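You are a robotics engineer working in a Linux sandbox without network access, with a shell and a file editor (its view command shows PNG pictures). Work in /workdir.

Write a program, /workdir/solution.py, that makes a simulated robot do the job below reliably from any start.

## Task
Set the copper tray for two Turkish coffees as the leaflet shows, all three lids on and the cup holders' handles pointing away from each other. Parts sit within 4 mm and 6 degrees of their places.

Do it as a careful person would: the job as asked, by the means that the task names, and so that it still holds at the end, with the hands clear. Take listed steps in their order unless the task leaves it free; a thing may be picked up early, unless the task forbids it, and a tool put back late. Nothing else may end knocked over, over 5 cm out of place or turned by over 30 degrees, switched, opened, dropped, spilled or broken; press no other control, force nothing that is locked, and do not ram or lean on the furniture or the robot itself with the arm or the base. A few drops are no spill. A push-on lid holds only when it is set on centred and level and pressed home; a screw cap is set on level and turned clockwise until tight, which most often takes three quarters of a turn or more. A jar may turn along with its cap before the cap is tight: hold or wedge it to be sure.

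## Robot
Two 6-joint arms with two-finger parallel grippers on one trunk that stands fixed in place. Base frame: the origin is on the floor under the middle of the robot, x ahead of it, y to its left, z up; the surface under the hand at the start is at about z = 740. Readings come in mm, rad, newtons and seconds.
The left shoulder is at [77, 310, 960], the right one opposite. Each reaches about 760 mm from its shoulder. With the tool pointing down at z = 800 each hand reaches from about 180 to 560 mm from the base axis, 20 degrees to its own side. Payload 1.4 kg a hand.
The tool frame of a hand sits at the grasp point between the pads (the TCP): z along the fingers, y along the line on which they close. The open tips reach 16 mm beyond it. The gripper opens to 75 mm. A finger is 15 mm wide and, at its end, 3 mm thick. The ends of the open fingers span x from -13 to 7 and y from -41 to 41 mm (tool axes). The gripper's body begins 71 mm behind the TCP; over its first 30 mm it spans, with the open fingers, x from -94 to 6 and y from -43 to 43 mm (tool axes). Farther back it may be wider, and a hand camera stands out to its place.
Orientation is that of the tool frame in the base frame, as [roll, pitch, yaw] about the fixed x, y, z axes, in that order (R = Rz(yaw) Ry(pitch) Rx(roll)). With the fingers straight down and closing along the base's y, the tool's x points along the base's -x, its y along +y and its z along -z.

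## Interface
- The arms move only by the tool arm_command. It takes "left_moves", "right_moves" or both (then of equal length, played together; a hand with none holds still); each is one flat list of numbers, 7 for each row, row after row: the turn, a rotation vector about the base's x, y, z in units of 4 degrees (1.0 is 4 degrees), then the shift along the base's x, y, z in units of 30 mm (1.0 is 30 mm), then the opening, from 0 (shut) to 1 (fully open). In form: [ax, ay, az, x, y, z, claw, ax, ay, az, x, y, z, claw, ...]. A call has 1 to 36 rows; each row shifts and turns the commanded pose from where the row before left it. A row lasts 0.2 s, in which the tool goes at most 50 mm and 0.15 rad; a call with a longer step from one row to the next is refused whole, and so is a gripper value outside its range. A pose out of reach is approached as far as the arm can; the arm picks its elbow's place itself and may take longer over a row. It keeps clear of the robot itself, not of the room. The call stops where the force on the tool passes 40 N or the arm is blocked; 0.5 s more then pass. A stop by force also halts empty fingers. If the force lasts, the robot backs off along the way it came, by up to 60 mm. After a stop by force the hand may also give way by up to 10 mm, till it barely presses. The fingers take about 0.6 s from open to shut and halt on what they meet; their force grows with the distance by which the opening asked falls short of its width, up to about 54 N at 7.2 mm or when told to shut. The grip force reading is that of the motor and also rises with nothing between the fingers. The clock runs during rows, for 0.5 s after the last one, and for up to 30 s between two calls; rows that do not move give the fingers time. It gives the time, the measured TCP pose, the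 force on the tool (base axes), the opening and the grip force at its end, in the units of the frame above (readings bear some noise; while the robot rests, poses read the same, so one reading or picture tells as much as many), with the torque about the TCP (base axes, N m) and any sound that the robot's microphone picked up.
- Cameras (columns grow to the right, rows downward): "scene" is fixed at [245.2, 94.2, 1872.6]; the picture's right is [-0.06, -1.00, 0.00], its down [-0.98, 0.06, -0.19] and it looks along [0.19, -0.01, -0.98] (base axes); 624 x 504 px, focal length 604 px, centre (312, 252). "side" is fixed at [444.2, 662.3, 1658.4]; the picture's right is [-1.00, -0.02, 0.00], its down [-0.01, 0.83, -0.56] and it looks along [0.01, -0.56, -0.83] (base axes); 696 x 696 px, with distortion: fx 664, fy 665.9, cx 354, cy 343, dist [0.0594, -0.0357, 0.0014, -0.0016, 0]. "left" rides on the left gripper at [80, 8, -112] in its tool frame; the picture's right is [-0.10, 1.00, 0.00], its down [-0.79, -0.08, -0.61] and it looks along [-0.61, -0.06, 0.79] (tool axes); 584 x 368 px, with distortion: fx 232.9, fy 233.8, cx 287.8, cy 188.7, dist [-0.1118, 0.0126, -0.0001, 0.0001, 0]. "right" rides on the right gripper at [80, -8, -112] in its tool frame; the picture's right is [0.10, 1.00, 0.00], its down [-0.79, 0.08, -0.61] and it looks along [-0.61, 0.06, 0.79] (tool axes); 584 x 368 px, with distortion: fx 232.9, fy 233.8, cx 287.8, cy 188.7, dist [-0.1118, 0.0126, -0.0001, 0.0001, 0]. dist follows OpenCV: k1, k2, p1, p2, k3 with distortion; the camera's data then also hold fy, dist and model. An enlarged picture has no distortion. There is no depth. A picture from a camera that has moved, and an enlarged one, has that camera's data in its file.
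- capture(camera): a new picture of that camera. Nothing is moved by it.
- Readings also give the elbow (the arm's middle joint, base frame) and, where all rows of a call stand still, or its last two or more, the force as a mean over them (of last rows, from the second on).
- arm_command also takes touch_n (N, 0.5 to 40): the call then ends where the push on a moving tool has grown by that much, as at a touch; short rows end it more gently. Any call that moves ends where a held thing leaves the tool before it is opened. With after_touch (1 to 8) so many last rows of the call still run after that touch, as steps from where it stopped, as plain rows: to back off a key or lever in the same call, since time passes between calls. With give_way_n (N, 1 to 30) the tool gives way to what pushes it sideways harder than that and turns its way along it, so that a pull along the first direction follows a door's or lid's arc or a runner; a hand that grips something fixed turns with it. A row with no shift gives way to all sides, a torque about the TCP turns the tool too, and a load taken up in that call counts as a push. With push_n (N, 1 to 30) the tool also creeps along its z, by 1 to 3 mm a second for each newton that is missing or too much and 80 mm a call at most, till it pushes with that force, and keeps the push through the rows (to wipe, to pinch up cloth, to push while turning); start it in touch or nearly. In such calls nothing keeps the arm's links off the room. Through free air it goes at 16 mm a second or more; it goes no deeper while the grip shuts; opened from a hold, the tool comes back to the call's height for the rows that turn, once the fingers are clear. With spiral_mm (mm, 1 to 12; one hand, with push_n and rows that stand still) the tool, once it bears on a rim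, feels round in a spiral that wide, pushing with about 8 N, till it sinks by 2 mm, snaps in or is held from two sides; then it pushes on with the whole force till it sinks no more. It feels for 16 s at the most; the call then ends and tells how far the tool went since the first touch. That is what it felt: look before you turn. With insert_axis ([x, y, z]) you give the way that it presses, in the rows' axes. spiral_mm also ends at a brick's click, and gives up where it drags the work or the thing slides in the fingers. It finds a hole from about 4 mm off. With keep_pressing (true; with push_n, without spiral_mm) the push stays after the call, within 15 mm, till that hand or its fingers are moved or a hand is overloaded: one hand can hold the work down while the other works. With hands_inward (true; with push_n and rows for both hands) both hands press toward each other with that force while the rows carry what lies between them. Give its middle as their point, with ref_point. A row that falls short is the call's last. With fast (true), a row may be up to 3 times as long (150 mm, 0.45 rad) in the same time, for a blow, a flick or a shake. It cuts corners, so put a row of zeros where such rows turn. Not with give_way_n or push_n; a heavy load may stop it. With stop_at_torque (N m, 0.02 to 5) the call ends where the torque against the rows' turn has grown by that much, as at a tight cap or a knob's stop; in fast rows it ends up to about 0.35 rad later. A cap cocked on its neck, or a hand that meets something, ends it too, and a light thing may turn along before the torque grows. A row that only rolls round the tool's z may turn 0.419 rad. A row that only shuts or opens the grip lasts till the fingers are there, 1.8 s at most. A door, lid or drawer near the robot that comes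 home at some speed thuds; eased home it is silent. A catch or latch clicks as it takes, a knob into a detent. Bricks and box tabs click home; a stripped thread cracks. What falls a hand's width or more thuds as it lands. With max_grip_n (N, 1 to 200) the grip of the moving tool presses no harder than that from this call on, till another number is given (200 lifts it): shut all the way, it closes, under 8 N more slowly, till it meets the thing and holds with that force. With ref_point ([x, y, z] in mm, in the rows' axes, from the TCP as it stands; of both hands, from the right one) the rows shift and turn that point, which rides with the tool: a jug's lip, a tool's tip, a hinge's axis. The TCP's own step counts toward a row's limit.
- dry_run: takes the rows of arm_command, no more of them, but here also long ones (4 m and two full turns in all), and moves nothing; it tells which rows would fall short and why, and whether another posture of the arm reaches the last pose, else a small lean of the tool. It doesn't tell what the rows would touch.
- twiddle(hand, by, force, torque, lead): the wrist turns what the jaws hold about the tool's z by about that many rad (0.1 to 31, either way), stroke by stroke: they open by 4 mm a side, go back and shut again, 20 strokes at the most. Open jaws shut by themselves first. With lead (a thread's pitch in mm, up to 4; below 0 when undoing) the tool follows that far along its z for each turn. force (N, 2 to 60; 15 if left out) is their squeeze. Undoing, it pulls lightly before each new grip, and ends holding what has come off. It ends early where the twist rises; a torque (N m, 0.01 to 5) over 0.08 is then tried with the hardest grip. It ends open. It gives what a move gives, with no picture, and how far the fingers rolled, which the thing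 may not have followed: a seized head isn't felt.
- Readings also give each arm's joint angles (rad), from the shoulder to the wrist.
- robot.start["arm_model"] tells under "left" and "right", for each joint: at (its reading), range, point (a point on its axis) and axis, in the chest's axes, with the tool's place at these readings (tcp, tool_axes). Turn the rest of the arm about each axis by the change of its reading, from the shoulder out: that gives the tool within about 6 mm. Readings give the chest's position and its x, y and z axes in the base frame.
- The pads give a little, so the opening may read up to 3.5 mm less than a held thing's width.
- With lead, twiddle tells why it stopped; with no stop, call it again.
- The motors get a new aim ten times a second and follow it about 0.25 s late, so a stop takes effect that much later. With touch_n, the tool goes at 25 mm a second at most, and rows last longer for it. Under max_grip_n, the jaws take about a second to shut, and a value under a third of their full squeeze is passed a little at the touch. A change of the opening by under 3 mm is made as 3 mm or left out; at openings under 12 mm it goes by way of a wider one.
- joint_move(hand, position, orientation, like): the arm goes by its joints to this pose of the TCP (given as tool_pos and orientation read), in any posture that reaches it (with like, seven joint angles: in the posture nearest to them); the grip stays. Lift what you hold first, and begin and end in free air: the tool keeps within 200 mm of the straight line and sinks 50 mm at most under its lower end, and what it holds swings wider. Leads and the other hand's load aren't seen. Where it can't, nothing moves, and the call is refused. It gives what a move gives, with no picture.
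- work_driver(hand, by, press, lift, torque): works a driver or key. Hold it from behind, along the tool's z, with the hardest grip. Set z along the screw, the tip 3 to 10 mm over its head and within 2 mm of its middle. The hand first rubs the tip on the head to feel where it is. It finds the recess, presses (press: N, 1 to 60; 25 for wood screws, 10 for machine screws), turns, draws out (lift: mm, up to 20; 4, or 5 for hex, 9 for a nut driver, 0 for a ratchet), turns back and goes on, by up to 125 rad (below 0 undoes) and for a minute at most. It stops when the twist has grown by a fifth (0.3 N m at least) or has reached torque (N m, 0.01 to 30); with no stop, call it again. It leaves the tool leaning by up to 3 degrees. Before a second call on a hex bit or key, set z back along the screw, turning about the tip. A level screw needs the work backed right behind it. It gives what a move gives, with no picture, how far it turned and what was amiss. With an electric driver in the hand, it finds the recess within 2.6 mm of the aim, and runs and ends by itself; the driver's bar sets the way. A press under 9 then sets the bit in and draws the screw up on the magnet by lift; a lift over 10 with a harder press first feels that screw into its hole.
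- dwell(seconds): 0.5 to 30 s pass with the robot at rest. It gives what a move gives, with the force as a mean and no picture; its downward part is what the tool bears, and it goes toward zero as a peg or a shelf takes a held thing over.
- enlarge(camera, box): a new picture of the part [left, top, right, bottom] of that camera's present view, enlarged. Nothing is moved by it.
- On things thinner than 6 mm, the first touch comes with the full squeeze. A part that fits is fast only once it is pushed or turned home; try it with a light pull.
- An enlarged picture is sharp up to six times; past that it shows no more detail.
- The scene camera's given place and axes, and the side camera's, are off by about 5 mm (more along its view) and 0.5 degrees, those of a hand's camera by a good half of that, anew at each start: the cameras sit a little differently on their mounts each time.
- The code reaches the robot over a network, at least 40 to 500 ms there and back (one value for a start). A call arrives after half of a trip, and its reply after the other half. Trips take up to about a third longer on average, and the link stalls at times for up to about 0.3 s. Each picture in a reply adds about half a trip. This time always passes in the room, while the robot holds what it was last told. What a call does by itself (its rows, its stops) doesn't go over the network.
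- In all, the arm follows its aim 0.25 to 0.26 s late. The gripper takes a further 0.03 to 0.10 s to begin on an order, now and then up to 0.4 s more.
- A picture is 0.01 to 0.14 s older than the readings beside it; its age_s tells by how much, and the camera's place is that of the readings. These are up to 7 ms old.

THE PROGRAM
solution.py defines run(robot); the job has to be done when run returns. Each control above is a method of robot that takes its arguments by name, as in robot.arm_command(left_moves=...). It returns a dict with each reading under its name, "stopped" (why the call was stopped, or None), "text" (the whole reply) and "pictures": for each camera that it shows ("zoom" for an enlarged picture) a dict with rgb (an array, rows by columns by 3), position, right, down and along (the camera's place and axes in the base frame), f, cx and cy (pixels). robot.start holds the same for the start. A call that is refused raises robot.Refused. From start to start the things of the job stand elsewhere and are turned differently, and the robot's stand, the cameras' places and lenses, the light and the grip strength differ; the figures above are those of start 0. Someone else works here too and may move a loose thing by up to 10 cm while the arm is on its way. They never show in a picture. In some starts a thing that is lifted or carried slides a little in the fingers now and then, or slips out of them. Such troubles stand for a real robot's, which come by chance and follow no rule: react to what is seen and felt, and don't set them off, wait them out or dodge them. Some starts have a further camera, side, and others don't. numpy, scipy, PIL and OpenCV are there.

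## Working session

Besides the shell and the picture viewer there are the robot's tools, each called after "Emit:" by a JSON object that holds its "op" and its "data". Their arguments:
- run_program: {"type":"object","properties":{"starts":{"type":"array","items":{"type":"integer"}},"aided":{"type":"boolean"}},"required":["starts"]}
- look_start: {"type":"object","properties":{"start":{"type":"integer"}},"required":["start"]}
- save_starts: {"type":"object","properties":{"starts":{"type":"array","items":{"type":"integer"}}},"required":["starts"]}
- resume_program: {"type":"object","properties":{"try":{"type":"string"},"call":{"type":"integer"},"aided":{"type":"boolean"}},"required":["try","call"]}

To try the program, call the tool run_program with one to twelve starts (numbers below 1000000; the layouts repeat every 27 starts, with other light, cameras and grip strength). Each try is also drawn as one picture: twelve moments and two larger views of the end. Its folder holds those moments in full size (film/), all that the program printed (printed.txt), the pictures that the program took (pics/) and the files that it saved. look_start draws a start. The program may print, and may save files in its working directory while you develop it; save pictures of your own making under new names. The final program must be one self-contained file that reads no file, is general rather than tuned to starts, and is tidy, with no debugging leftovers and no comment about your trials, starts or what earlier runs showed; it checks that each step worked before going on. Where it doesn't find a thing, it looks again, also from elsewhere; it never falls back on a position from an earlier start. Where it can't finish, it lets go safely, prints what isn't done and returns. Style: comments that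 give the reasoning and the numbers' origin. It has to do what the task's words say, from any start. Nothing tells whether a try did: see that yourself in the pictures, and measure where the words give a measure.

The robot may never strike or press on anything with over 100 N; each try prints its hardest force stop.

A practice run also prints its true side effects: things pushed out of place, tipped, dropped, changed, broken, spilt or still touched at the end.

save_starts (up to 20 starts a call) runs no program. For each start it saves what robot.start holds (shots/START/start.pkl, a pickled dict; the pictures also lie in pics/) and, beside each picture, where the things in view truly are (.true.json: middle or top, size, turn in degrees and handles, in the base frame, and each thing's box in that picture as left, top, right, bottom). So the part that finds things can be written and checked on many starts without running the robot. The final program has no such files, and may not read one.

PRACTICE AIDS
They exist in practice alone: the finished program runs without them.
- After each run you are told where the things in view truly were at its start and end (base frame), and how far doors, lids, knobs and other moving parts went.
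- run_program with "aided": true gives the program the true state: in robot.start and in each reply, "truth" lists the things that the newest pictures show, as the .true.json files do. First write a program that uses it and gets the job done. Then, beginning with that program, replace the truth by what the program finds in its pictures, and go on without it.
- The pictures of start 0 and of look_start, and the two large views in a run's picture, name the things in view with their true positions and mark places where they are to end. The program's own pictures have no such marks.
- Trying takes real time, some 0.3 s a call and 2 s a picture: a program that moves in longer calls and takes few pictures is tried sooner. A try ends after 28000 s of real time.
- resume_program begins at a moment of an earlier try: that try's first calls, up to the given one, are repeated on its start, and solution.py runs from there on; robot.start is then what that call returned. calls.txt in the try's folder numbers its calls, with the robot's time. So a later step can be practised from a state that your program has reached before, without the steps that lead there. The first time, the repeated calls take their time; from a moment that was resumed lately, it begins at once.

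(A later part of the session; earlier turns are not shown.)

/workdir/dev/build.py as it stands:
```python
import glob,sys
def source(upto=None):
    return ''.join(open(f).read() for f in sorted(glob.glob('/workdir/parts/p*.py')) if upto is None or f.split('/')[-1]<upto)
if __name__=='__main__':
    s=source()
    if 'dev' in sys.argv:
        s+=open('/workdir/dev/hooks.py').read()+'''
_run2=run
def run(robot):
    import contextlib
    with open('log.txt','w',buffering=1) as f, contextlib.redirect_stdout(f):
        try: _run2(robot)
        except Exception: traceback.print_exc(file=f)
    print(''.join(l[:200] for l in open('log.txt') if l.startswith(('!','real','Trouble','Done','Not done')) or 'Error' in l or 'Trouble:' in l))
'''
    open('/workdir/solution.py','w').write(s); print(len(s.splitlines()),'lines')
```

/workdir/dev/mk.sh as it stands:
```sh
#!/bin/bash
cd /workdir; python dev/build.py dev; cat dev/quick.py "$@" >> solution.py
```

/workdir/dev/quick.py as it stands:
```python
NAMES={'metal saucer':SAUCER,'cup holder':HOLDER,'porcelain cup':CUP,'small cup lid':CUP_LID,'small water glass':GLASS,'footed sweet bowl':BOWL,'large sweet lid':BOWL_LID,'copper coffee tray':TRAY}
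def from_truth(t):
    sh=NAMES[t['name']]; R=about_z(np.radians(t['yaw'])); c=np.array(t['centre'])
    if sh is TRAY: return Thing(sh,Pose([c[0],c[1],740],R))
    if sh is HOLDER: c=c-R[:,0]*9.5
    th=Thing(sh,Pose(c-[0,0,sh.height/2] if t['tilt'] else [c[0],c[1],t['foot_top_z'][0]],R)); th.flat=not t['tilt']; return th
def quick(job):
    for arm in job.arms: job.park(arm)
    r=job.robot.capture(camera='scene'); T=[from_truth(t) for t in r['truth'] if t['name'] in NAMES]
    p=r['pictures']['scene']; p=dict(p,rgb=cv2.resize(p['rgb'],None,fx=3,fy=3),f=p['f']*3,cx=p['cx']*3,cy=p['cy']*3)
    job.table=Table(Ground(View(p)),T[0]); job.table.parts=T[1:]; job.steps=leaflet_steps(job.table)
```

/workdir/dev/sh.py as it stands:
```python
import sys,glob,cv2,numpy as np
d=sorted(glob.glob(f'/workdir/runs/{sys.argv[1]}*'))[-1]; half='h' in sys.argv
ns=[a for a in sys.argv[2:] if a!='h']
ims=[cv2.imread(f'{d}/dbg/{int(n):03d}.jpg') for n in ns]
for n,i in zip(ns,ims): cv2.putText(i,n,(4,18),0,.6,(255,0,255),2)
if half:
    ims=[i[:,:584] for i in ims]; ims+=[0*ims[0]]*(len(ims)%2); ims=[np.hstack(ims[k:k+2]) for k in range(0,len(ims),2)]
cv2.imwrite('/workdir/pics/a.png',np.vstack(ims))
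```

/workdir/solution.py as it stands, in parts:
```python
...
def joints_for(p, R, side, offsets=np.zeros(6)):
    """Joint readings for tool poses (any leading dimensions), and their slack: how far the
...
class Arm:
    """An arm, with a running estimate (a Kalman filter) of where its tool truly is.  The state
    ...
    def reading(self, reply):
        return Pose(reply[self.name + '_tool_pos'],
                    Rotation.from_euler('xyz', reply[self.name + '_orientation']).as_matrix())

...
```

```bash
cd /workdir; grep -v '^   \(L\|trim\)' runs/022_start2/log.txt | cut -c1-170; echo; grep -v '^   \(L\|trim\)' runs/022_start3/log.txt | cut -c1-130 | head -60
```

```text
SURVEY c23 t43 tray [467.9 103.9 740. ] -173 saucer[413, -191, 755] 0.91/0.92 T1; cup[523, -185, 771] 0.91/0.91; saucer[461, 317, 756] 0.69/0.64; cup[554, 307, 771] 0.80/
CHOOSE c23 t43 bowl [629.7 338.  770.4] left cost 1.0 lean 30 bowl None
   mount True [ 5.7  1.6 -5.5]
CHOOSE c30 t54 bowl [629.7 338.  770.4] left cost 1.0 lean 30 bowl None
   fingers 0 gap 56.7
   fingers 70.5 gap 70.7
PUT c95 bowl ok [1.6 0.1 0. ] tilt 0.0 score 0.73 yaw 0.0
CHOOSE c95 t174 bowl lid [ 600.8 -199.2  776. ] right cost 1.0 lean 30 bowl None
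   mount True [2.6 0.5 3.6]
CHOOSE c103 t188 bowl lid [ 600.8 -199.2  776. ] right cost 1.0 lean 30 bowl None
   fingers 0 gap 10.9
   fingers 25.799999999999997 gap 26.0
PUT c176 bowl lid ok [ 0.  -0.1 -0. ] tilt 0.0 score 0.75 yaw 0.0
CHOOSE c176 t300 glass [ 627.  -285.2  784.5] right cost 1.0 lean 30 glass+ None
   fingers 0 gap 43.7
   fingers 57.6 gap 57.7
PUT c214 glass ok [0.6 0.4 0. ] tilt 0.0 score 0.64 yaw 0.0
CHOOSE c214 t355 glass [682.  417.2 781.1] left cost 2.2 lean 45 glass- None
   fingers 0 gap 42.9
Trouble: the glass does not sit in the fingers as it should
   fingers 0 gap 42.9
   fingers 57.6 gap 58.0
PUT c246 glass relay [-1.2 -0.5 -0. ] tilt 0.0 score 0.74 yaw 0.0
   recheck bowl:0.61/56/2.0 bowl lid:0.78/111/1.0 glass:0.57/155/0.2
SURVEY c269 t440 tray [467.4 104.1 740. ] -173 saucer[413, -191, 756] 0.90/0.90; cup[523, -185, 771] 0.92/0.91; saucer[461, 317, 756] 0.69/0.64; bowl lid[472, 70, 811] 0.
CHOOSE c269 t440 glass [318.  378.8 776.5] left cost 0.7 lean 22 glass- None
   fingers 0 gap 43.4
Trouble: the glass does not go down into its place
   fingers 0 gap 43.4
Trouble: the left arm was stopped: stopped in row 31 (left hand): the force on the tool passed its limit at 40 N (the readings are from after the stop); the commanded pos
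   fingers 0 gap 42.4
   fingers 57.6 gap 57.2
Trouble: the glass is not where it was set down
   recheck bowl:0.81/25/1.5 bowl lid:0.84/105/0.7 glass:0.45/104/1.1
SURVEY c500 t1106 tray [393.3   4.8 740. ] 162 saucer[412, -198, 756] 0.90/0.90; cup[522, -191, 771] 0.92/0.91; bowl lid[383, -29, 811] 0.84/0.81; cup lid[548, -324, 770]
CHOOSE c500 t1106 glass [436.9 -34.3 781.6] right cost 0.0 lean 2 glass- None
CHOOSE c506 t1119 glass [436.9 -34.3 781.6] right cost 0.0 lean 2 glass- None
   fingers 0 gap 43.4
   fingers 57.6 gap 57.5
PUT c548 glass ok [ 1.4 -0.1 -0. ] tilt 0.0 score 0.63 yaw 0.0
CHOOSE c548 t1194 saucer [ 411.7 -197.8  755.9] right cost 4.3 lean 53 saucer- None
   fingers 0 gap 2.9
   fingers 18.0 gap 17.9
PUT c605 saucer REJECT [3.2 1.3 0. ] tilt 0.0 score 0.61 yaw 0.0
CHOOSE c605 t1289 saucer [490.1  17.  751.3] right cost 4.6 lean 53 saucer- None
   fingers 0 gap 3.1
   fingers 18.0 gap 18.2
PUT c635 saucer ok [2.7 0.9 0. ] tilt 0.0 score 0.65 yaw 0.0
CHOOSE c635 t1337 saucer [447.1 326.1 755.8] left cost 6.0 lean 55 saucer+ None
CHOOSE c642 t1353 saucer [447.1 326.1 755.8] left cost 5.9 lean 55 saucer+ None
   fingers 0 gap 3.1
   fingers 18.0 gap 17.9
PUT c738 saucer ok [ 0.1 -2.9  0. ] tilt 0.0 score 0.59 yaw 0.0
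CHOOSE c738 t1509 holder [ 421.3 -295.5  769.5] right cost 0.0 lean 0 saucer+ None
   fingers 0 gap 51.2
   fingers 64.8 gap 65.0
PUT c785 holder ok [-0.5  1.  -0. ] tilt 0.0 score 0.61 yaw 0.2
CHOOSE c785 t1607 holder [440.6 456.1 769.4] left cost 0.2 lean 15 saucer- None
   fingers 0 gap 51.2
   fingers 64.8 gap 65.0
PUT c833 holder ok [ 1.7 -0.4 -0. ] tilt 0.0 score 0.79 yaw 0.1
CHOOSE c833 t1714 cup [ 522.  -191.1  770.8] right cost 0.8 lean 0 saucer+ None
   fingers 0 gap 49.7
Trouble: the right arm was stopped: stopped in row 32 (right hand): the force on the tool passed its limit at 40 N (the readings are from after the stop); the commanded p
   fingers 0 gap 49.7
   fingers 62.6 gap 62.7
PUT c961 cup relay [ 1.6  1.9 -0. ] tilt 0.0 score 0.90 yaw 0.0
   recheck bowl:0.53/47/0.3 bowl lid:0.86/104/0.4 glass:0.63/154/0.7 glass:0.48/104/0.4 saucer:0.61/126/2.9 saucer:0.56/119/1.0 holder:0.58/179/1.5 holder:0.57/172/1.2
SURVEY c983 t2016 tray [392.5   5.3 740. ] 162 saucer[491, 15, 751] 0.61/0.69; cup[342, -379, 763] 0.92/0.92; bowl lid[381, -29, 811] 0.86/0.84; cup lid[547, -324, 771] 0
CHOOSE c983 t2017 cup [ 341.6 -378.5  762.8] right cost 0.8 lean 0 saucer+ None
Trouble: the cup or a thing near it is not where it was
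   fingers 62.6 gap 62.7
   recheck bowl:0.86/26/0.1 bowl lid:0.86/104/0.2 glass:0.62/154/0.7 glass:0.47/104/0.6 saucer:0.63/127/3.0 saucer:0.56/119/0.8 holder:0.58/179/1.5 holder:0.57/172/1.2
SURVEY c1011 t2052 tray [392.5   5.1 740. ] 162 saucer[491, 15, 751] 0.63/0.69; bowl lid[382, -29, 811] 0.86/0.83; cup lid[547, -324, 771] 0.46/0.11 T13; glass[297, -24, 
CHOOSE c1011 t2052 cup [ 286.3 -310.1  762.8] right cost 0.8 lean 0 saucer+ None
   fingers 0 gap 49.7
   fingers 62.6 gap 62.7
PUT c1053 cup ok [1.  0.2 0. ] tilt 0.0 score 0.88 yaw 0.0
CHOOSE c1053 t2124 cup [530.1 308.6 770.8] left cost 1.1 lean 7 saucer- None
   fingers 0 gap 49.7
   fingers 62.6 gap 62.7
PUT c1117 cup ok [-0.6  1.9 -0. ] tilt 0.0 score 0.85 yaw 0.0
CHOOSE c1117 t2257 cup lid [ 546.9 -323.6  770.6] right cost 0.1 lean 5 saucer+ None
   fingers 0 gap 10.9
Trouble: the cup lid does not go down into its place
   fingers 0 gap 10.9
   fingers 25.799999999999997 gap 26.0
PUT c1247 cup lid relay [ 18. -30.   0.] tilt 0.0 score 0.65 yaw 0.0
   recheck bowl:0.86/24/0.1 bowl lid:0.85/104/0.5 glass:0.62/154/1.3 glass:0.47/104/1.1 saucer:0.70/105/3.7 saucer:0.68/98/1.2 holder:0.72/115/0.8 holder:0.64/105/0.9 cup
SURVEY c1269 t2504 tray [391.9   4.8 740. ] 162 saucer[491, 15, 751] 0.70/0.71; bowl lid[381, -29, 811] 0.85/0.82; cup lid[318, -210, 762] 0.60/0.81; glass[297, -24, 780]
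CHOOSE c1269 t2505 cup lid [ 317.5 -209.9  762.5] right cost 0.0 lean 0 saucer+ None
Trouble: the cup lid or a thing near it is not where it was
   fingers 25.799999999999997 gap 27.0
   recheck bowl:0.53/49/1.5 bowl lid:0.86/104/1.7 glass:0.62/154/1.5 glass:0.47/104/1.4 saucer:0.70/105/3.8 saucer:0.68/98/1.3 holder:0.68/114/0.8 holder:0.64/103/0.9 cup
SURVEY c1296 t2531 tray [391.8   4.7 740. ] 162 saucer[491, 15, 751] 0.70/0.71; bowl lid[381, -29, 811] 0.86/0.82; cup lid[317, -210, 762] 0.60/0.80; glass[297, -24, 780]
CHOOSE c1296 t2531 cup lid [ 317.5 -209.9  762.5] right cost 0.0 lean 0 saucer+ None
   fingers 0 gap 0.0
Trouble: the fingers closed to 0 mm on the cup lid
   fingers 25.799999999999997 gap 25.5
   recheck bowl:0.59/51/2.5 bowl lid:0.85/104/3.3 glass:0.61/154/1.8 glass:0.47/104/1.5 saucer:0.70/105/4.0 saucer:0.68/98/1.5 holder:0.68/114/0.8 holder:0.65/103/0.9 cup
SURVEY c1335 t2586 tray [391.6   4.5 740. ] 162 saucer[491, 15, 751] 0.70/0.71; bowl lid[381, -29, 811] 0.85/0.82; glass[297, -24, 780] 0.47/0.46; holder[320, 69, 768] 0.
CHOOSE c1335 t2587 cup lid [ 331.2 -254.6  762.5] right cost 0.0 lean 0 saucer+ None
CHOOSE c1341 t2598 cup lid [ 331.2 -254.6  762.5] right cost 0.0 lean 0 saucer+ None
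   fingers 0 gap 0.0
Trouble: the fingers closed to 0 mm on the cup lid
   fingers 25.799999999999997 gap 26.0
Trouble: the tray is not found
Trouble: the tray is not found
Trouble: the tray is not found
Not done: cup lid, cup lid
real time 2644.094198703766

SURVEY c23 t42 tray [521.4  66.  740. ] -90 saucer[396, -188, 754] 0.83/0.80 T16; cup[525, 306, 771] 0.85/0.81; cup[519, -197, 771
CHOOSE c23 t42 bowl [616.5 308.6 770.3] left cost 0.6 lean 22 bowl None
   mount True [-0.3  0.4 -0.1]
CHOOSE c30 t52 bowl [616.5 308.6 770.3] left cost 0.5 lean 22 bowl None
   fingers 0 gap 56.9
   fingers 70.5 gap 70.8
PUT c73 bowl ok [-0.3 -0.5  0. ] tilt 0.0 score 0.69 yaw 0.0
CHOOSE c73 t126 bowl lid [ 642.1 -145.3  770.8] right cost 1.5 lean 36 bowl None
   mount True [-2.1 -2.4  2.6]
CHOOSE c81 t140 bowl lid [ 642.1 -145.3  770.8] right cost 1.5 lean 36 bowl None
   fingers 0 gap 10.5
   fingers 25.799999999999997 gap 25.6
PUT c148 bowl lid ok [1.8 1.3 0. ] tilt 0.0 score 0.74 yaw 0.0
CHOOSE c148 t226 glass [616.4 434.5 784.4] left cost 1.0 lean 30 glass- None
   fingers 0 gap 43.5
   fingers 57.6 gap 57.3
PUT c181 glass ok [0.6 0.6 0. ] tilt 0.0 score 0.61 yaw 0.0
CHOOSE c181 t280 glass [ 664.8 -262.   784.4] right cost 1.5 lean 37 glass+ None
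   fingers 0 gap 43.0
   fingers 57.6 gap 57.1
PUT c240 glass ok [0.7 0.7 0. ] tilt 0.0 score 0.70 yaw 0.0
CHOOSE c240 t369 saucer [ 396.3 -187.6  754.1] left cost 4.1 lean 52 saucer+ None
   fingers 0 gap 2.3
   fingers 18.0 gap 18.3
PUT c277 saucer REJECT [ 4.3 -2.8  0. ] tilt 0.0 score 0.64 yaw 0.0
CHOOSE c277 t434 saucer [484.6 -22.8 751.2] left cost 4.8 lean 46 saucer+ None
   fingers 0 gap 4.6
   fingers 18.0 gap 17.6
PUT c317 saucer REJECT [ 3.6 -2.7  0. ] tilt 0.0 score 0.61 yaw 0.0
CHOOSE c317 t495 saucer [486.  -23.8 751.2] left cost 4.8 lean 46 saucer+ None
   fingers 0 gap 3.1
   fingers 18.0 gap 18.3
PUT c401 saucer REJECT [ 8.3 -6.1  3.2] tilt 4.7 score 0.69 yaw 0.0
CHOOSE c401 t622 saucer [492.4 -28.2 754.4] left cost 5.2 lean 52 saucer+ None
   fingers 0 gap 2.5
   fingers 18.0 gap 17.6
PUT c445 saucer REJECT [ 4.1 -2.9  0. ] tilt 0.0 score 0.60 yaw 0.0
CHOOSE c445 t695 saucer [487.9 -25.6 751.2] left cost 4.8 lean 46 saucer+ None
   fingers 0 gap 3.6
   fingers 18.0 gap 18.5
PUT c490 saucer REJECT [ 3.7 -1.8  0. ] tilt 0.0 score 0.64 yaw 0.0
CHOOSE c490 t762 saucer [490.7 -28.1 751.2] left cost 4.8 lean 46 saucer+ None
   fingers 0 gap 4.4
   fingers 18.0 gap 18.3
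PUT c563 saucer REJECT [ 2.5 -2.5  0. ] tilt 0.0 score 0.60 yaw 0.0
CHOOSE c563 t866 saucer [493.6 -32.5 751.1] left cost 4.8 lean 46 saucer+ None
   fingers 0 gap 4.8
   fingers 18.0 gap 18.3
PUT c595 saucer REJECT [ 4.2 -2.1  0. ] tilt 0.0 score 0.62 yaw 0.0
CHOOSE c595 t914 saucer [493.7 -31.5 751.1] left cost 4.8 lean 46 saucer+ None
Trouble: the saucer or a thing near it is not where it was
   fingers 18.0 gap 18.3
   recheck bowl:0.62/72/0.9 bowl lid:0.73/113/1.0 glass:0.66/156/1.4 glass:0.65/156/1.6
SURVEY c628 t952 tray [527.4  56.9 740. ] -88 saucer[499, -38, 751] 0.80/0.78 T4; cup[525, 306, 771] 0.85/0.81; cup[519, -197, 771
CHOOSE c628 t952 saucer [498.7 -38.2 751.1] left cost 6.2 lean 48 saucer+ None
Trouble: the saucer or a thing near it is not where it was
   fingers 18.0 gap 18.3
   recheck bowl:0.66/69/0.9 bowl lid:0.73/113/1.0 glass:0.66/156/1.3 glass:0.65/156/1.5
SURVEY c661 t1001 tray [527.3  57.1 740. ] -88 saucer[504, -36, 751] 0.81/0.79 T4; cup[525, 306, 771] 0.85/0.81; cup[519, -197, 77
CHOOSE c661 t1001 saucer [504. -36. 751.] left cost 6.2 lean 65 saucer+ None
```

View /workdir/runs/022_start2/film.png

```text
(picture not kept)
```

```bash
cd /workdir && awk '/^CHOOSE c214/,/^SURVEY c500/' runs/022_start2/log.txt | cut -c1-210 | head -100
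```

```text
CHOOSE c214 t355 glass [682.  417.2 781.1] left cost 2.2 lean 45 glass- None
   L51 c218 eye [ 0.2  1.3 -1.3] [ 0.1 -0.1 -0. ] | glass[-0.7 -2.4  2.3][ 0.2 -0.5 -0. ] | cup:0.04/29 glass:0.68/156
   L52 c221 eye [ 0.   0.1 -0.2] [-0.  0.  0.] | glass[-0.  -0.2  0.3][0.4 0.1 0. ] | glass:0.65/149
   L53 c224 eye [-0.2  0.  -0. ] [0. 0. 0.] | glass[ 0.2 -0.   0. ][-0.6 -0.1 -0. ] | glass:0.58/142
   fingers 0 gap 42.9
   L54 c228 eye [0. 0. 0.] [-0. -0.  0.] | glass[-4.7  0.4 -1.8][0.4 1.  0.4] | cup:0.11/23 glass:0.65/123
   L55 c228 eye [ 0.  -0.   0.1] [-0.  0.  0.] | glass[-4.7  0.4 -1.8][0.5 1.  0.3] | cup:0.11/24 glass:0.65/123
Trouble: the glass does not sit in the fingers as it should
   fingers 0 gap 42.9
   L56 c233 eye [ 0.8 -0.7  0.3] [-0.5 -0.2 -0.1] | glass[-0.5 -3.4 -2.5][-1.7  1.1  0. ] | saucer:0.79/149 holder:0.75/188 glass:0.65/123
   L57 c236 eye [0.2 0.2 0.3] [-0.1 -0.   0. ] | glass[-0.1 -0.2 -0.1][-0.1  0.  -0. ] | saucer:0.77/170 holder:0.76/152 glass:0.66/123
   L58 c239 eye [ 0.2 -0.5  0. ] [ 0.  -0.1 -0.1] | glass[-1.3 -1.2  0.5][-0.8  0.2 -0.2] | saucer:0.76/167 holder:0.74/138 glass:0.70/121
   fingers 57.6 gap 58.0
   L59 c243 eye [ 0.   0.4 -0.1] [-0.1  0.1 -0.1] | glass[-0.6 -1.  -0.5][ 0.3 -1.1  0. ] | saucer:0.76/153 glass:0.70/151 holder:0.73/172
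   L60 c246 eye [-0.1  0.1  0.1] [-0.1  0.  -0. ] | glass[-0.2 -0.3 -0. ][ 0. -0. -0.] | saucer:0.83/147 glass:0.74/155 holder:0.73/207
PUT c246 glass relay [-1.2 -0.5 -0. ] tilt 0.0 score 0.74 yaw 0.0
   recheck bowl:0.61/56/2.0 bowl lid:0.78/111/1.0 glass:0.57/155/0.2
SURVEY c269 t440 tray [467.4 104.1 740. ] -173 saucer[413, -191, 756] 0.90/0.90; cup[523, -185, 771] 0.92/0.91; saucer[461, 317, 756] 0.69/0.64; bowl lid[472, 70, 811] 0.78/0.78; cup lid[577, 462, 767] 0.80/0.8
CHOOSE c269 t440 glass [318.  378.8 776.5] left cost 0.7 lean 22 glass- None
   L61 c272 eye [0.1 0.7 1.1] [ 0.2 -0.   0. ] | glass[ 0.5  0.2 -0. ][-0.   0.   0.4] | tray:0.35/204 saucer:0.77/115 glass:0.72/155 holder:0.71/163
   L62 c275 eye [0.6 0.  0.1] [ 0.  -0.   0.1] | glass[ 0.1 -0.3  0. ][-0.   0.   0.1] | tray:0.42/182 saucer:0.79/112 glass:0.71/155 holder:0.73/166
   L63 c278 eye [0.2 0.1 0.1] [0.  0.1 0.1] | glass[0.1 0.1 0. ][-0.  0.  0.] | tray:0.54/118 saucer:0.71/106 glass:0.72/155 holder:0.74/170
   trim [1.6 0.8 0.7] [0. 0. 0.]
   trim [1.5 1.4 1.4] [0. 0. 0.]
   trim [ 1.6 -0.9  1.5] [0. 0. 0.]
   trim [ 1.2 -0.5  1.7] [0. 0. 0.]
   fingers 0 gap 43.4
   L64 c288 eye [1.2 0.3 0.5] [-0.1 -0.1  0. ] | glass[0.6 0.5 1.1][-0.1  0.4  0.3] | holder:0.79/91 glass:0.77/120
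   L65 c292 eye [0.  0.2 0.3] [-0.   0.2 -0.1] | glass[ 0.6  0.2 -1.3][-0.5  0.1 -0.2] | tray:0.69/263 bowl lid:0.83/92 glass:0.67/98 bowl:0.01/2 glass:0.67/119
   L66 c297 eye [-0.1  0.7 -0.1] [ 0.1  0.2 -0.2] | glass[-0.7  0.2  1.1][-0.2 -0.9  0.3] | tray:0.70/146 bowl lid:0.71/83 bowl:0.13/10 glass:0.76/113
   trim [ 17.4 -14.6 -18.7] [ 13.  -11.  -41.8]
   trim [-27.6   2.4 -29.3] [ 19.4  -3.7 -42.2]
   trim [-28.7   0.3 -27.4] [ 21.1  -5.6 -40.6]
   L67 c302 eye [-0.8 -1.1 -0.1] [-0.   0.2 -0.1] | glass[-0.1  0.2  0. ][ 0.2  0.2 -0.1] | tray:0.75/148 bowl lid:0.70/24 glass:0.81/121
   trim [-25.8  -2.9 -27.8] [ 20.6  -6.7 -41. ]
   trim [-25.9  -4.  -27.7] [ 20.5  -6.6 -41.1]
   trim [-25.9  -4.  -27.7] [ 20.5  -6.6 -41.1]
   L68 c307 eye [-0.  -0.1 -0. ] [-0.  0. -0.] | glass[-0.2  0.1  0. ][-0.1 -0.   0. ] | tray:0.75/148 bowl lid:0.70/23 bowl:0.00/2 glass:0.79/121
   trim [-25.8  -3.9 -27.7] [ 20.6  -6.7 -41.1]
   trim [-25.9  -3.8 -27.8] [ 20.7  -6.6 -41.1]
   trim [-27.6  -3.4 -28.1] [ 20.8  -6.6 -41. ]
   L69 c313 eye [ 0.4  0.8 -0.7] [-0. -0.  0.] | glass[ 0.1  0.1 -0.5][-0.2  0.2 -0.2] | tray:0.74/137 bowl lid:0.70/71 glass:0.71/120
   L70 c317 eye [0.1 0.2 0.1] [-0.   0.1 -0.1] | glass[-0.2 -0.3  0.4][ 0.1 -0.4  0.1] | tray:0.70/148 bowl lid:0.70/81 bowl:0.01/7 glass:0.74/121
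   trim [ 14.7 -19.  -17.3] [ 11.8  -9.9 -42.4]
   trim [-33.6   2.8 -29.6] [ 19.3  -2.7 -42.2]
   trim [-32.6   0.2 -28.9] [ 21.3  -5.8 -40.5]
   L71 c322 eye [-0.8 -0.8  0.2] [-0.1  0.3 -0.1] | glass[-0.   0.1  0. ][-0.   0.1 -0. ] | tray:0.74/148 bowl lid:0.73/22 glass:0.81/120
   trim [-26.1  -3.4 -27.2] [ 20.3  -7.5 -40.9]
   trim [-26.5  -4.2 -27.1] [ 20.2  -7.5 -41. ]
   trim [-25.6  -4.3 -26.6] [ 20.1  -7.4 -41. ]
   L72 c327 eye [0.1 0.  0. ] [-0.  0. -0.] | glass[-0.1  0.   0.1][-0. -0.  0.] | tray:0.75/148 bowl lid:0.74/23 bowl:0.00/1 glass:0.78/121
   trim [-25.7  -4.3 -26.3] [ 20.1  -7.5 -40.9]
   trim [-25.6  -4.  -26.5] [ 20.1  -7.5 -40.9]
   trim [-25.6  -4.  -26.5] [ 20.1  -7.5 -40.9]
   L73 c333 eye [ 0.5  0.8 -0.7] [0. 0. 0.] | glass[ 0.1  0.1 -0.5][ 0.   0.2 -0.2] | tray:0.76/141 bowl lid:0.72/70 glass:0.69/120
   L74 c337 eye [0.1 0.2 0.4] [-0.   0.1 -0.1] | glass[-0.2 -0.1  0.4][-0.1 -0.2  0.1] | tray:0.70/146 bowl lid:0.70/81 bowl:0.01/6 glass:0.75/120
   trim [ 14.4 -19.5 -15.6] [ 11.8 -10.4 -42.6]
   trim [-32.6   2.4 -28.9] [ 19.3  -3.  -42.2]
   trim [-33.5   0.7 -28.5] [ 21.6  -5.8 -40.3]
   L75 c342 eye [-0.7 -0.9 -0.2] [-0.   0.3 -0.1] | glass[0.  0.1 0. ][-0.1  0.1 -0. ] | tray:0.75/147 bowl lid:0.75/21 glass:0.80/121
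   trim [-29.3  -2.1 -26.1] [ 21.   -7.1 -40.7]
   trim [-29.5  -2.6 -26.1] [ 21.   -7.1 -40.8]
   trim [-28.5  -3.1 -24.6] [ 20.7  -7.3 -40.9]
   L76 c347 eye [-0.1  0.   0. ] [-0.  0. -0.] | glass[ 0.1  0.1 -0.1][-0. -0.  0.] | tray:0.75/147 bowl lid:0.71/21 bowl:0.00/2 glass:0.79/121
   trim [-28.6  -3.3 -24.8] [ 20.9  -7.3 -40.8]
   trim [-28.5  -3.4 -24.6] [ 20.9  -7.3 -40.8]
   trim [-28.5  -3.2 -24.7] [ 20.9  -7.3 -40.8]
   L77 c353 eye [ 0.7  0.8 -0.7] [ 0.  -0.1  0.1] | glass[ 0.3 -0.  -0.4][-0.2  0.2 -0.1] | tray:0.77/137 bowl lid:0.75/68 glass:0.70/121
   L78 c357 eye [0.1 0.2 0.1] [-0.1  0.1  0. ] | glass[ 0.  -0.1  0.3][ 0.2 -0.5  0.1] | tray:0.71/145 bowl lid:0.71/84 bowl:0.25/12 glass:0.74/117
   trim [ 15.2 -20.  -14.9] [ 11.8 -10.  -42.4]
   trim [-38.3   2.5 -30.2] [ 20.   -1.8 -42. ]
   trim [-35.5  -0.5 -26.1] [ 22.2  -6.  -40.4]
   L79 c362 eye [-0.6 -0.9 -0.3] [-0.   0.2 -0.1] | glass[-0.3  0.1  0.1][-0.2  0.2 -0.1] | tray:0.74/147 bowl lid:0.74/20 bowl:0.00/1 glass:0.80/121
   trim [-28.3  -4.4 -24.7] [ 21.   -7.4 -40.3]
   trim [-28.9  -4.8 -24.1] [ 20.8  -7.1 -40.4]
   trim [-28.7  -4.8 -24.1] [ 20.8  -7.2 -40.4]
   L80 c367 eye [0.1 0.3 0.2] [-0.   0.  -0.1] | glass[-0.1 -0.   0. ][-0.1  0.  -0. ] | tray:0.76/148 bowl lid:0.73/23 bowl:0.01/3 glass:0.80/121
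   trim [-26.3  -6.3 -20.9] [ 20.6  -7.6 -40.6]
   trim [-28.1  -5.  -21.8] [ 20.7  -7.2 -40.5]
   trim [-28.2  -4.9 -21.9] [ 20.7  -7.2 -40.6]
   L81 c373 eye [ 0.4  0.6 -0.3] [ 0.1 -0.1  0.1] | glass[ 0.3  0.1 -0.6][-0.1  0.1 -0.1] | tray:0.77/125 bowl lid:0.74/67 glass:0.70/121
Trouble: the glass does not go down into its place
   fingers 0 gap 43.4
   L82 c379 eye [ 0.6 -0.3  1.1] [-0.2  0.1  0.1] | glass[-0.4  0.3  0.1][-2.2  0.5 -1.3] | tray:0.69/107 bowl lid:0.79/55 bowl:0.64/41 glass:0.33/117
   L83 c379 eye [ 0. -0. -0.] [-0.  0.  0.] | glass[ 0.   0.  -0.1][-0.  0.  0.] | tray:0.69/107 bowl lid:0.80/55 bowl:0.64/40 glass:0.52/120
   L84 c384 eye [0.6 0.8 1.1] [0.8 0.3 0.2] | glass[-0.4  0.5 -0.6][-1.1  0.5 -0.1] | tray:0.14/103 cup:0.71/31 bowl lid:0.39/56 bowl:0.31/94 glass:0.22/119
   L85 c384 eye [-1.1  8.8  2.6] [ 1.2  0.3 -0.3] | glass[-0.2 -0.1 -0.2][ 0.   0.7 -0.4] | tray:0.15/116 cup:0.63/32 bowl lid:0.38/64 bowl:0.33/89 glass:0.40/53
   trim [-31.4 -41.1  10.1] [ 28.6 -24.5 -44.1]
   trim [-51.5 -27.8 -13. ] [ 35.4 -21.6 -42.1]
   trim [-58.1 -30.5 -25.3] [ 37.8 -23.8 -37.5]
   L86 c391 eye [-0.5 -1.4 -1.8] [ 0.4  0.1 -0.2] | glass[ 0.1 -0.5 -0.9][-0.6 -0.6  0.9] | tray:0.17/57 cup:0.67/53 bowl lid:0.31/102 bowl:0.23/37 glass:0.28/119
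   L87 c391 eye [-0.  -0.3 -0. ] [ 0.  0. -0.] | glass[ 0.2 -0.2 -0.1][-0.  -0.2  0.2] | tray:0.18/57 cup:0.67/53 bowl lid:0.31/102 bowl:0.23/37 glass:0.28/119
   trim [-59.4 -29.5 -30.8] [ 39.4 -25.6 -34.9]
   trim [-51.9 -40.9 -19.7] [ 36.6 -29.1 -34.6]
   trim [-47.4 -47.3 -10.3] [ 34.3 -29.5 -37. ]
   L88 c396 eye [ 0.9  0.2 -0.5] [0.3 0.1 0.1] | glass[-0.  -0.2  0.5][-0.2  0.6 -0.6] | tray:0.12/88 cup:0.66/84 bowl lid:0.25/95 glass:0.05/15 bowl:0.29/60 glass:0.08/96
   L89 c396 eye [ 0.6  4.1 -3.4] [ 0.2 -0.1 -0.2] | glass[-0.2 -0.1 -0.2][-0.1  0.1 -0. ] | tray:0.12/92 cup:0.33/82 bowl lid:0.27/100 glass:0.07/17 bowl:0.31/62 glass:0.11/64
   trim [-31.2 -31.7  -8.4] [ 31.1 -24.9 -43.9]
   trim [-60.2 -27.7 -31.5] [ 37.4 -20.4 -42.3]
   trim [-65.9 -33.5 -42.6] [ 39.  -22.5 -37.3]
```

```bash
cd /workdir && sed -n '288,298p' runs/022_start2/calls.txt; cat > dev/exp3.py <<'E'
def _run(robot):
    s=robot.start
    print('!',s['text'][:900].replace('\n',' | '))
    arm=Arm.__new__(Arm); arm.name='left'; p=arm.reading(s); q,sl=joints_for(p.p,p.R,1); print('! q',q.round(3).tolist(),sl,s['left_joint angles'])
    for ang in (-42,-20,-10,10):
        r=robot.dry_run(left_moves=[0,0,ang/4,0,0,1,0]); print('!',ang,r['text'][:600].replace('\n',' | '))
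E
bash dev/mk.sh dev/exp3.py; sed -i 's/l\[:200\]/l[:1000]/' solution.py
```

```text
288 373.6 s enlarge
289 381.8 s arm_command
290 384.0 s arm_command
291 384.3 s capture
292 384.6 s enlarge
293 386.0 s arm_command
294 394.0 s arm_command
295 397.8 s arm_command
296 398.1 s capture
297 398.4 s enlarge
298 400.1 s arm_command
1917 lines
```

Emit:
{"op": "resume_program", "data": {"try": "022_start2", "call": 295}}

```text
start 2: the program ran to its end; ended at 399 s after 4 calls; force stops 0; side effects: hw set glass0 is still touched; picture: runs/023_start2/film.png
truly, at the start (base frame, mm): copper coffee tray middle [465.0, 99.0, 747.0], turned -173.0 degrees; metal saucer middle [457.0, 310.0, 756.0], turned -90.0 degrees; cup holder middle [457.0, 433.0, 769.0], turned -37.0 degrees; porcelain cup middle [550.0, 300.0, 770.0], turned -90.0 degrees; small cup lid middle [570.0, 451.0, 770.0], turned 7.0 degrees; small water glass middle [675.0, 408.0, 784.0], turned 74.0 degrees; metal saucer middle [410.0, -197.0, 756.0], turned 17.0 degrees; cup holder middle [420.0, -303.0, 769.0], turned -88.0 degrees; porcelain cup middle [520.0, -190.0, 770.0], turned -84.0 degrees; small cup lid middle [543.0, -325.0, 770.0], turned 131.0 degrees; small water glass middle [624.0, -290.0, 784.0], turned -84.0 degrees; footed sweet bowl middle [625.0, 331.0, 770.0], turned -165.0 degrees; large sweet lid middle [597.0, -204.0, 776.0], turned 17.0 degrees; cup board middle [545.0, 355.0, 744.0], turned -90.0 degrees
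truly, at the end (base frame, mm): copper coffee tray middle [464.0, 99.0, 747.0], turned -173.0 degrees; metal saucer middle [457.0, 310.0, 756.0], turned -90.0 degrees; cup holder middle [457.0, 433.0, 769.0], turned -37.0 degrees; porcelain cup middle [539.0, 293.0, 770.0], turned -87.0 degrees; small cup lid middle [570.0, 451.0, 770.0], turned 7.0 degrees; small water glass middle [538.0, 76.0, 797.0], turned -138.0 degrees; metal saucer middle [410.0, -197.0, 756.0], turned 17.0 degrees; cup holder middle [420.0, -303.0, 769.0], turned -88.0 degrees; porcelain cup middle [520.0, -190.0, 770.0], turned -84.0 degrees; small cup lid middle [543.0, -325.0, 770.0], turned 131.0 degrees; small water glass middle [390.0, 32.0, 780.0], turned -97.0 degrees; footed sweet bowl middle [469.0, 64.0, 766.0], turned -159.0 degrees; large sweet lid middle [469.0, 64.0, 810.0], turned -25.0 degrees; coffee service leaflet middle [813.0, 75.0, 873.0], turned -89.0 degrees; cup board middle [545.0, 355.0, 744.0], turned -90.0 degrees; sweets board middle [521.0, -245.0, 744.0], turned -84.0 degrees
! clock: 397.8 | left_tool_pos: [541.4, 79.2, 816.1] | left_orientation: [-2.897, 0.236, -2.895] | left_contact_force: [-3.3, 1.6, -0.2] | left_torque: [0.0, -0.02, 0.01] | left_finger_gap: 43.4 | left_grasp_force: 20.4 | left_joint angles: [0.363, 0.979, 0.0, 1.049, 0.782, 1.501, 0.592] | left_elbow: [284.1, 214.9, 1107.0] | right_tool_pos: [153.6, -561.1, 1006.8] | right_orientation: [3.131, -0.019, 1.941] | right_contact_force: [0.3, -1.3, -0.2] | right_torque: [-0.02, -0.03, 0.01] | right_finger_gap: 57.7 | right_grasp_force: 0.2 | right_joint angles: [-1.229, 0.211, 0.0, 1.489, 1.461, 1.56, -0.028] | right_elbow: [85.2, -370.8, 1218.0] | left joints allow a turn about the tool's z of: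 [2.618, -1.396] | chest position: [0.1, -0.0, 960.1] | chest axes: [[1.0, 0.0, 0.0], [0.0, 1.0, 0.0], [0.0, 0.0, 1.0]]
! q [0.362, 0.979, 1.048, 0.783, 1.502, 0.591] 0.5081301794357027 [0.363, 0.979, 0.0, 1.049, 0.782, 1.501, 0.592]
! -42 every row is in reach
! -20 every row is in reach
! -10 every row is in reach
! 10 every row is in reach
real time 1.9102952480316162
```

```bash
cd /workdir; ls runs/022_start2 | head; sed -n '278,296p' runs/022_start2/calls.txt | tr '\n' ';'; cat > dev/exp3.py <<'E'
def _run(robot):
    s=robot.start
    print('!',s['stopped'],' | '.join(l for l in s['text'].split('\n') if not l.startswith(('right','chest'))))
E
bash dev/mk.sh dev/exp3.py; sed -i 's/l\[:200\]/l[:1000]/' solution.py
```

```text
calls.txt
dbg
film
film.png
log.txt
pics
printed.txt
solution.py
278 348.1 s enlarge;279 349.6 s arm_command;280 350.8 s arm_command;281 351.9 s arm_command;282 353.1 s arm_command;283 355.5 s arm_command;284 363.4 s arm_command;285 367.8 s arm_command;286 373.0 s arm_command;287 373.3 s capture;288 373.6 s enlarge;289 381.8 s arm_command;290 384.0 s arm_command;291 384.3 s capture;292 384.6 s enlarge;293 386.0 s arm_command;294 394.0 s arm_command;295 397.8 s arm_command;296 398.1 s capture;1917 lines
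```

Emit:
{"op": "resume_program", "data": {"try": "022_start2", "call": 293}}

```text
start 2: the program ran to its end; ended at 386 s after 0 calls; force stops 0; side effects: hw set glass0 is still touched; picture: runs/024_start2/film.png
truly, at the start (base frame, mm): copper coffee tray middle [465.0, 99.0, 747.0], turned -173.0 degrees; metal saucer middle [457.0, 310.0, 756.0], turned -90.0 degrees; cup holder middle [457.0, 433.0, 769.0], turned -37.0 degrees; porcelain cup middle [550.0, 300.0, 770.0], turned -90.0 degrees; small cup lid middle [570.0, 451.0, 770.0], turned 7.0 degrees; small water glass middle [675.0, 408.0, 784.0], turned 74.0 degrees; metal saucer middle [410.0, -197.0, 756.0], turned 17.0 degrees; cup holder middle [420.0, -303.0, 769.0], turned -88.0 degrees; porcelain cup middle [520.0, -190.0, 770.0], turned -84.0 degrees; small cup lid middle [543.0, -325.0, 770.0], turned 131.0 degrees; small water glass middle [624.0, -290.0, 784.0], turned -84.0 degrees; footed sweet bowl middle [625.0, 331.0, 770.0], turned -165.0 degrees; large sweet lid middle [597.0, -204.0, 776.0], turned 17.0 degrees; cup board middle [545.0, 355.0, 744.0], turned -90.0 degrees
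truly, at the end (base frame, mm): copper coffee tray middle [464.0, 99.0, 747.0], turned -173.0 degrees; metal saucer middle [457.0, 310.0, 756.0], turned -90.0 degrees; cup holder middle [457.0, 433.0, 769.0], turned -37.0 degrees; porcelain cup middle [539.0, 293.0, 770.0], turned -87.0 degrees; small cup lid middle [570.0, 451.0, 770.0], turned 7.0 degrees; small water glass middle [534.0, 113.0, 821.0], turned -48.0 degrees; metal saucer middle [410.0, -197.0, 756.0], turned 17.0 degrees; cup holder middle [420.0, -303.0, 769.0], turned -88.0 degrees; porcelain cup middle [520.0, -190.0, 770.0], turned -84.0 degrees; small cup lid middle [543.0, -325.0, 770.0], turned 131.0 degrees; small water glass middle [390.0, 32.0, 780.0], turned -97.0 degrees; footed sweet bowl middle [469.0, 64.0, 766.0], turned -159.0 degrees; large sweet lid middle [469.0, 64.0, 810.0], turned -25.0 degrees; cup board middle [545.0, 355.0, 744.0], turned -90.0 degrees; coffee service leaflet middle [813.0, 75.0, 873.0], turned -89.0 degrees; sweets board middle [521.0, -245.0, 744.0], turned -84.0 degrees
! None clock: 386.0 | left_tool_pos: [529.1, 123.6, 835.7] | left_orientation: [-2.873, -0.152, -1.393] | left_contact_force: [1.8, -0.3, 0.1] | left_torque: [0.02, 0.05, -0.03] | left_finger_gap: 43.4 | left_grasp_force: 20.4 | left_joint angles: [0.278, 0.658, 0.0, 1.609, 0.569, 1.557, 2.049] | left_elbow: [234.1, 249.9, 1169.0] | left hand out of reach, approached as far as the arm can: row 2 (row 2: joint 6 at its end (1 is at the shoulder); short by 3.0 mm and 0.14 rad) | left joints allow a turn about the tool's z of: [4.189, 0.0]
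real time 7.748603820800781e-05
```

```bash
cd /workdir && awk '/^CHOOSE c240/,/^PUT c317/' runs/022_start3/log.txt | cut -c1-190
```

```text
CHOOSE c240 t369 saucer [ 396.3 -187.6  754.1] left cost 4.1 lean 52 saucer+ None
   L59 c244 eye [ 0.8  5.4 -1.1] [ 0.3 -0.1  0.2] | saucer[-4.7 -2.3  1.3][-2.5  0.3 -0.7] | tray:0.61/126 saucer:0.75/144 cup:0.16/26 holder:0.24/164
   L60 c247 eye [ 0.6  1.  -1. ] [ 0.2 -0.1  0. ] | saucer[-0.7 -0.7 -0.2][0. 0. 0.] | tray:0.66/55 saucer:0.75/142 cup:0.28/7 holder:0.28/144
   L61 c250 eye [ 0.3  0.2 -0.6] [ 0.1  0.  -0. ] | saucer[ 0.2 -0.4 -0.4][-0.  0. -0.] | tray:0.67/35 saucer:0.74/139 holder:0.33/107
   fingers 0 gap 2.3
   L62 c254 eye [-0.4  0.4 -1.1] [-0.1  0.1 -0. ] | saucer[-0.3  1.4 -0.2][ 0.6  3.2 -3.1] | tray:0.70/36 cup:0.48/19 holder:0.28/116 saucer:0.69/113
   L63 c257 eye [-0.2  0.4 -1. ] [ 0.6 -0.2  0.3] | saucer[0.  0.1 0. ][0.1 0.3 0.1] | tray:0.57/215 cup:0.76/95 glass:0.64/64 glass:0.43/24 bowl:0.80/29 saucer:0.77/110
   L64 c260 eye [ 0.5  0.5 -0.5] [ 0.1 -0.   0.2] | saucer[-0.3  0.2  0.4][ 0.  -0.1 -0.4] | tray:0.59/131 cup:0.62/86 glass:0.57/75 saucer:0.76/111
   trim [ 0.9 -0.4 -7.5] [-0.2 -0.  -0. ]
   L65 c263 eye [0.1 0.4 0.2] [0.  0.  0.1] | saucer[-0.2  0.2  0.3][ 0.   0.1 -0.1] | tray:0.58/130 cup:0.62/86 glass:0.57/74 saucer:0.76/111
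   trim [ 0.9 -0.4 -7.4] [-0.2  0.1  0. ]
   L66 c266 eye [ 0.3  0.4 -0.1] [ 0.  -0.   0.1] | saucer[-0.2  0.3  0.1][-0.   0.1 -0.1] | tray:0.57/132 cup:0.62/86 glass:0.57/74 glass:0.16/3 saucer:0.76/110
   L67 c269 eye [ 1.2  0.3 -0.3] [ 0.1 -0.1 -0.2] | saucer[-0.2  0.3  0.1][-0.5 -0.2 -0.1] | tray:0.57/117 cup:0.58/87 glass:0.43/75 saucer:0.74/111
   fingers 18.0 gap 18.3
   L68 c274 eye [-0.6 -0.4 -0.5] [0.1 0.  0.1] | saucer[ 1.8 -0.3 -0.8][0.4 0.2 0. ] | tray:0.66/109 saucer:0.64/126 cup:0.65/86 bowl lid:0.17/1 glass:0.52/73 bowl:0.56/20
   L69 c277 eye [0.  0.3 0.2] [-0.1  0.1  0.1] | saucer[ 1.1 -0.5  0. ][ 0. -0. -0.] | tray:0.60/149 saucer:0.64/134 cup:0.67/90 bowl lid:0.57/7 glass:0.67/91 bowl:0.49/27
PUT c277 saucer REJECT [ 4.3 -2.8  0. ] tilt 0.0 score 0.64 yaw 0.0
CHOOSE c277 t434 saucer [484.6 -22.8 751.2] left cost 4.8 lean 46 saucer+ None
   L70 c280 eye [0.7 1.7 0.4] [ 0.1 -0.1  0.2] | saucer[-0.9 -0.6  0. ][ 0. -0. -0.] | tray:0.60/134 saucer:0.64/127 cup:0.68/93 bowl lid:0.57/13 glass:0.58/138 bowl:0.59/63
   L71 c283 eye [ 0.3  0.8 -0.3] [ 0.2 -0.1  0.3] | saucer[-0.5  0.2  0. ][-0. -0. -0.] | tray:0.59/108 saucer:0.64/121 cup:0.60/88 glass:0.59/105 bowl:0.62/34
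   L72 c286 eye [ 0.1  0.6 -0.3] [ 0.2 -0.1  0.2] | saucer[-0.1 -0.2  0. ][-0. -0. -0.] | tray:0.54/97 saucer:0.64/117 cup:0.54/85 glass:0.52/93 bowl:0.77/19
   trim [-0.7 -1.4  0.8] [0. 0. 0.]
   fingers 0 gap 4.6
   L73 c291 eye [-0.1  1.5 -0.8] [ 0.1 -0.   0.1] | saucer[-1.   1.8  1.7][-2.  -0.1  1.8] | tray:0.64/149 cup:0.78/94 glass:0.67/84 saucer:0.72/104
   L74 c294 eye [-0.5 -0.5  0.4] [ 0.1  0.  -0. ] | saucer[-0.3 -0.3 -0.2][ 0.5  1.6 -0.7] | tray:0.50/190 cup:0.82/97 glass:0.62/43 glass:0.36/27 bowl:0.74/21 saucer:0.78/98
   L75 c297 eye [ 0.2  0.2 -0.2] [0.2 0.  0.1] | saucer[-0.4  0.2  0.4][-0.1 -0.  -0.7] | tray:0.58/112 cup:0.66/86 glass:0.57/62 glass:0.39/5 saucer:0.76/101
   trim [ 4.7 -0.6 -4.8] [-0.4 -0.7  0.2]
   trim [ 1.6  1.  -5.9] [-0.3  0.4  0.1]
   trim [ 0.2 -0.8 -5.1] [-0.6  0.6 -0.2]
   L76 c302 eye [0.2 0.4 0.1] [ 0.  -0.1  0.1] | saucer[-0.2  0.3  0.2][0.2 0.1 0. ] | tray:0.56/121 cup:0.66/85 glass:0.55/64 glass:0.23/9 saucer:0.75/100
   trim [-0.3 -1.1 -6.1] [-0.4  0.4 -0.4]
   trim [ 1.   0.4 -6.8] [-0.2  0.4 -0.2]
   L77 c306 eye [ 0.2  0.1 -0.3] [ 0. -0.  0.] | saucer[-0.2  0.3  0.2][-0.   0.  -0.1] | tray:0.56/118 cup:0.65/85 glass:0.55/62 glass:0.19/9 saucer:0.76/99
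   L78 c309 eye [0.9 0.3 0. ] [-0.  -0.1 -0.1] | saucer[-0.3  0.4  0. ][-0.9 -0.5 -0.2] | tray:0.57/107 cup:0.64/84 glass:0.49/63 glass:0.49/5 saucer:0.76/102
   fingers 18.0 gap 17.6
   L79 c314 eye [-0.8 -0.1 -0.4] [0.1 0.1 0.2] | saucer[ 1.3 -0.5 -0.5][1. 0. 0.] | tray:0.67/108 saucer:0.63/126 cup:0.63/84 glass:0.51/67 bowl:0.64/18
   L80 c317 eye [-0.2  0.3  0.4] [0.1 0.  0.1] | saucer[ 1.2 -0.9  0. ][-0. -0.  0.] | tray:0.58/144 saucer:0.61/134 cup:0.68/85 bowl lid:0.53/7 glass:0.61/83 bowl:0.51/25
PUT c317 saucer REJECT [ 3.6 -2.7  0. ] tilt 0.0 score 0.61 yaw 0.0
```

```bash
cd /workdir && python dev/sh.py 022_start3 66 67 68 69
```

```text
(no output)
```

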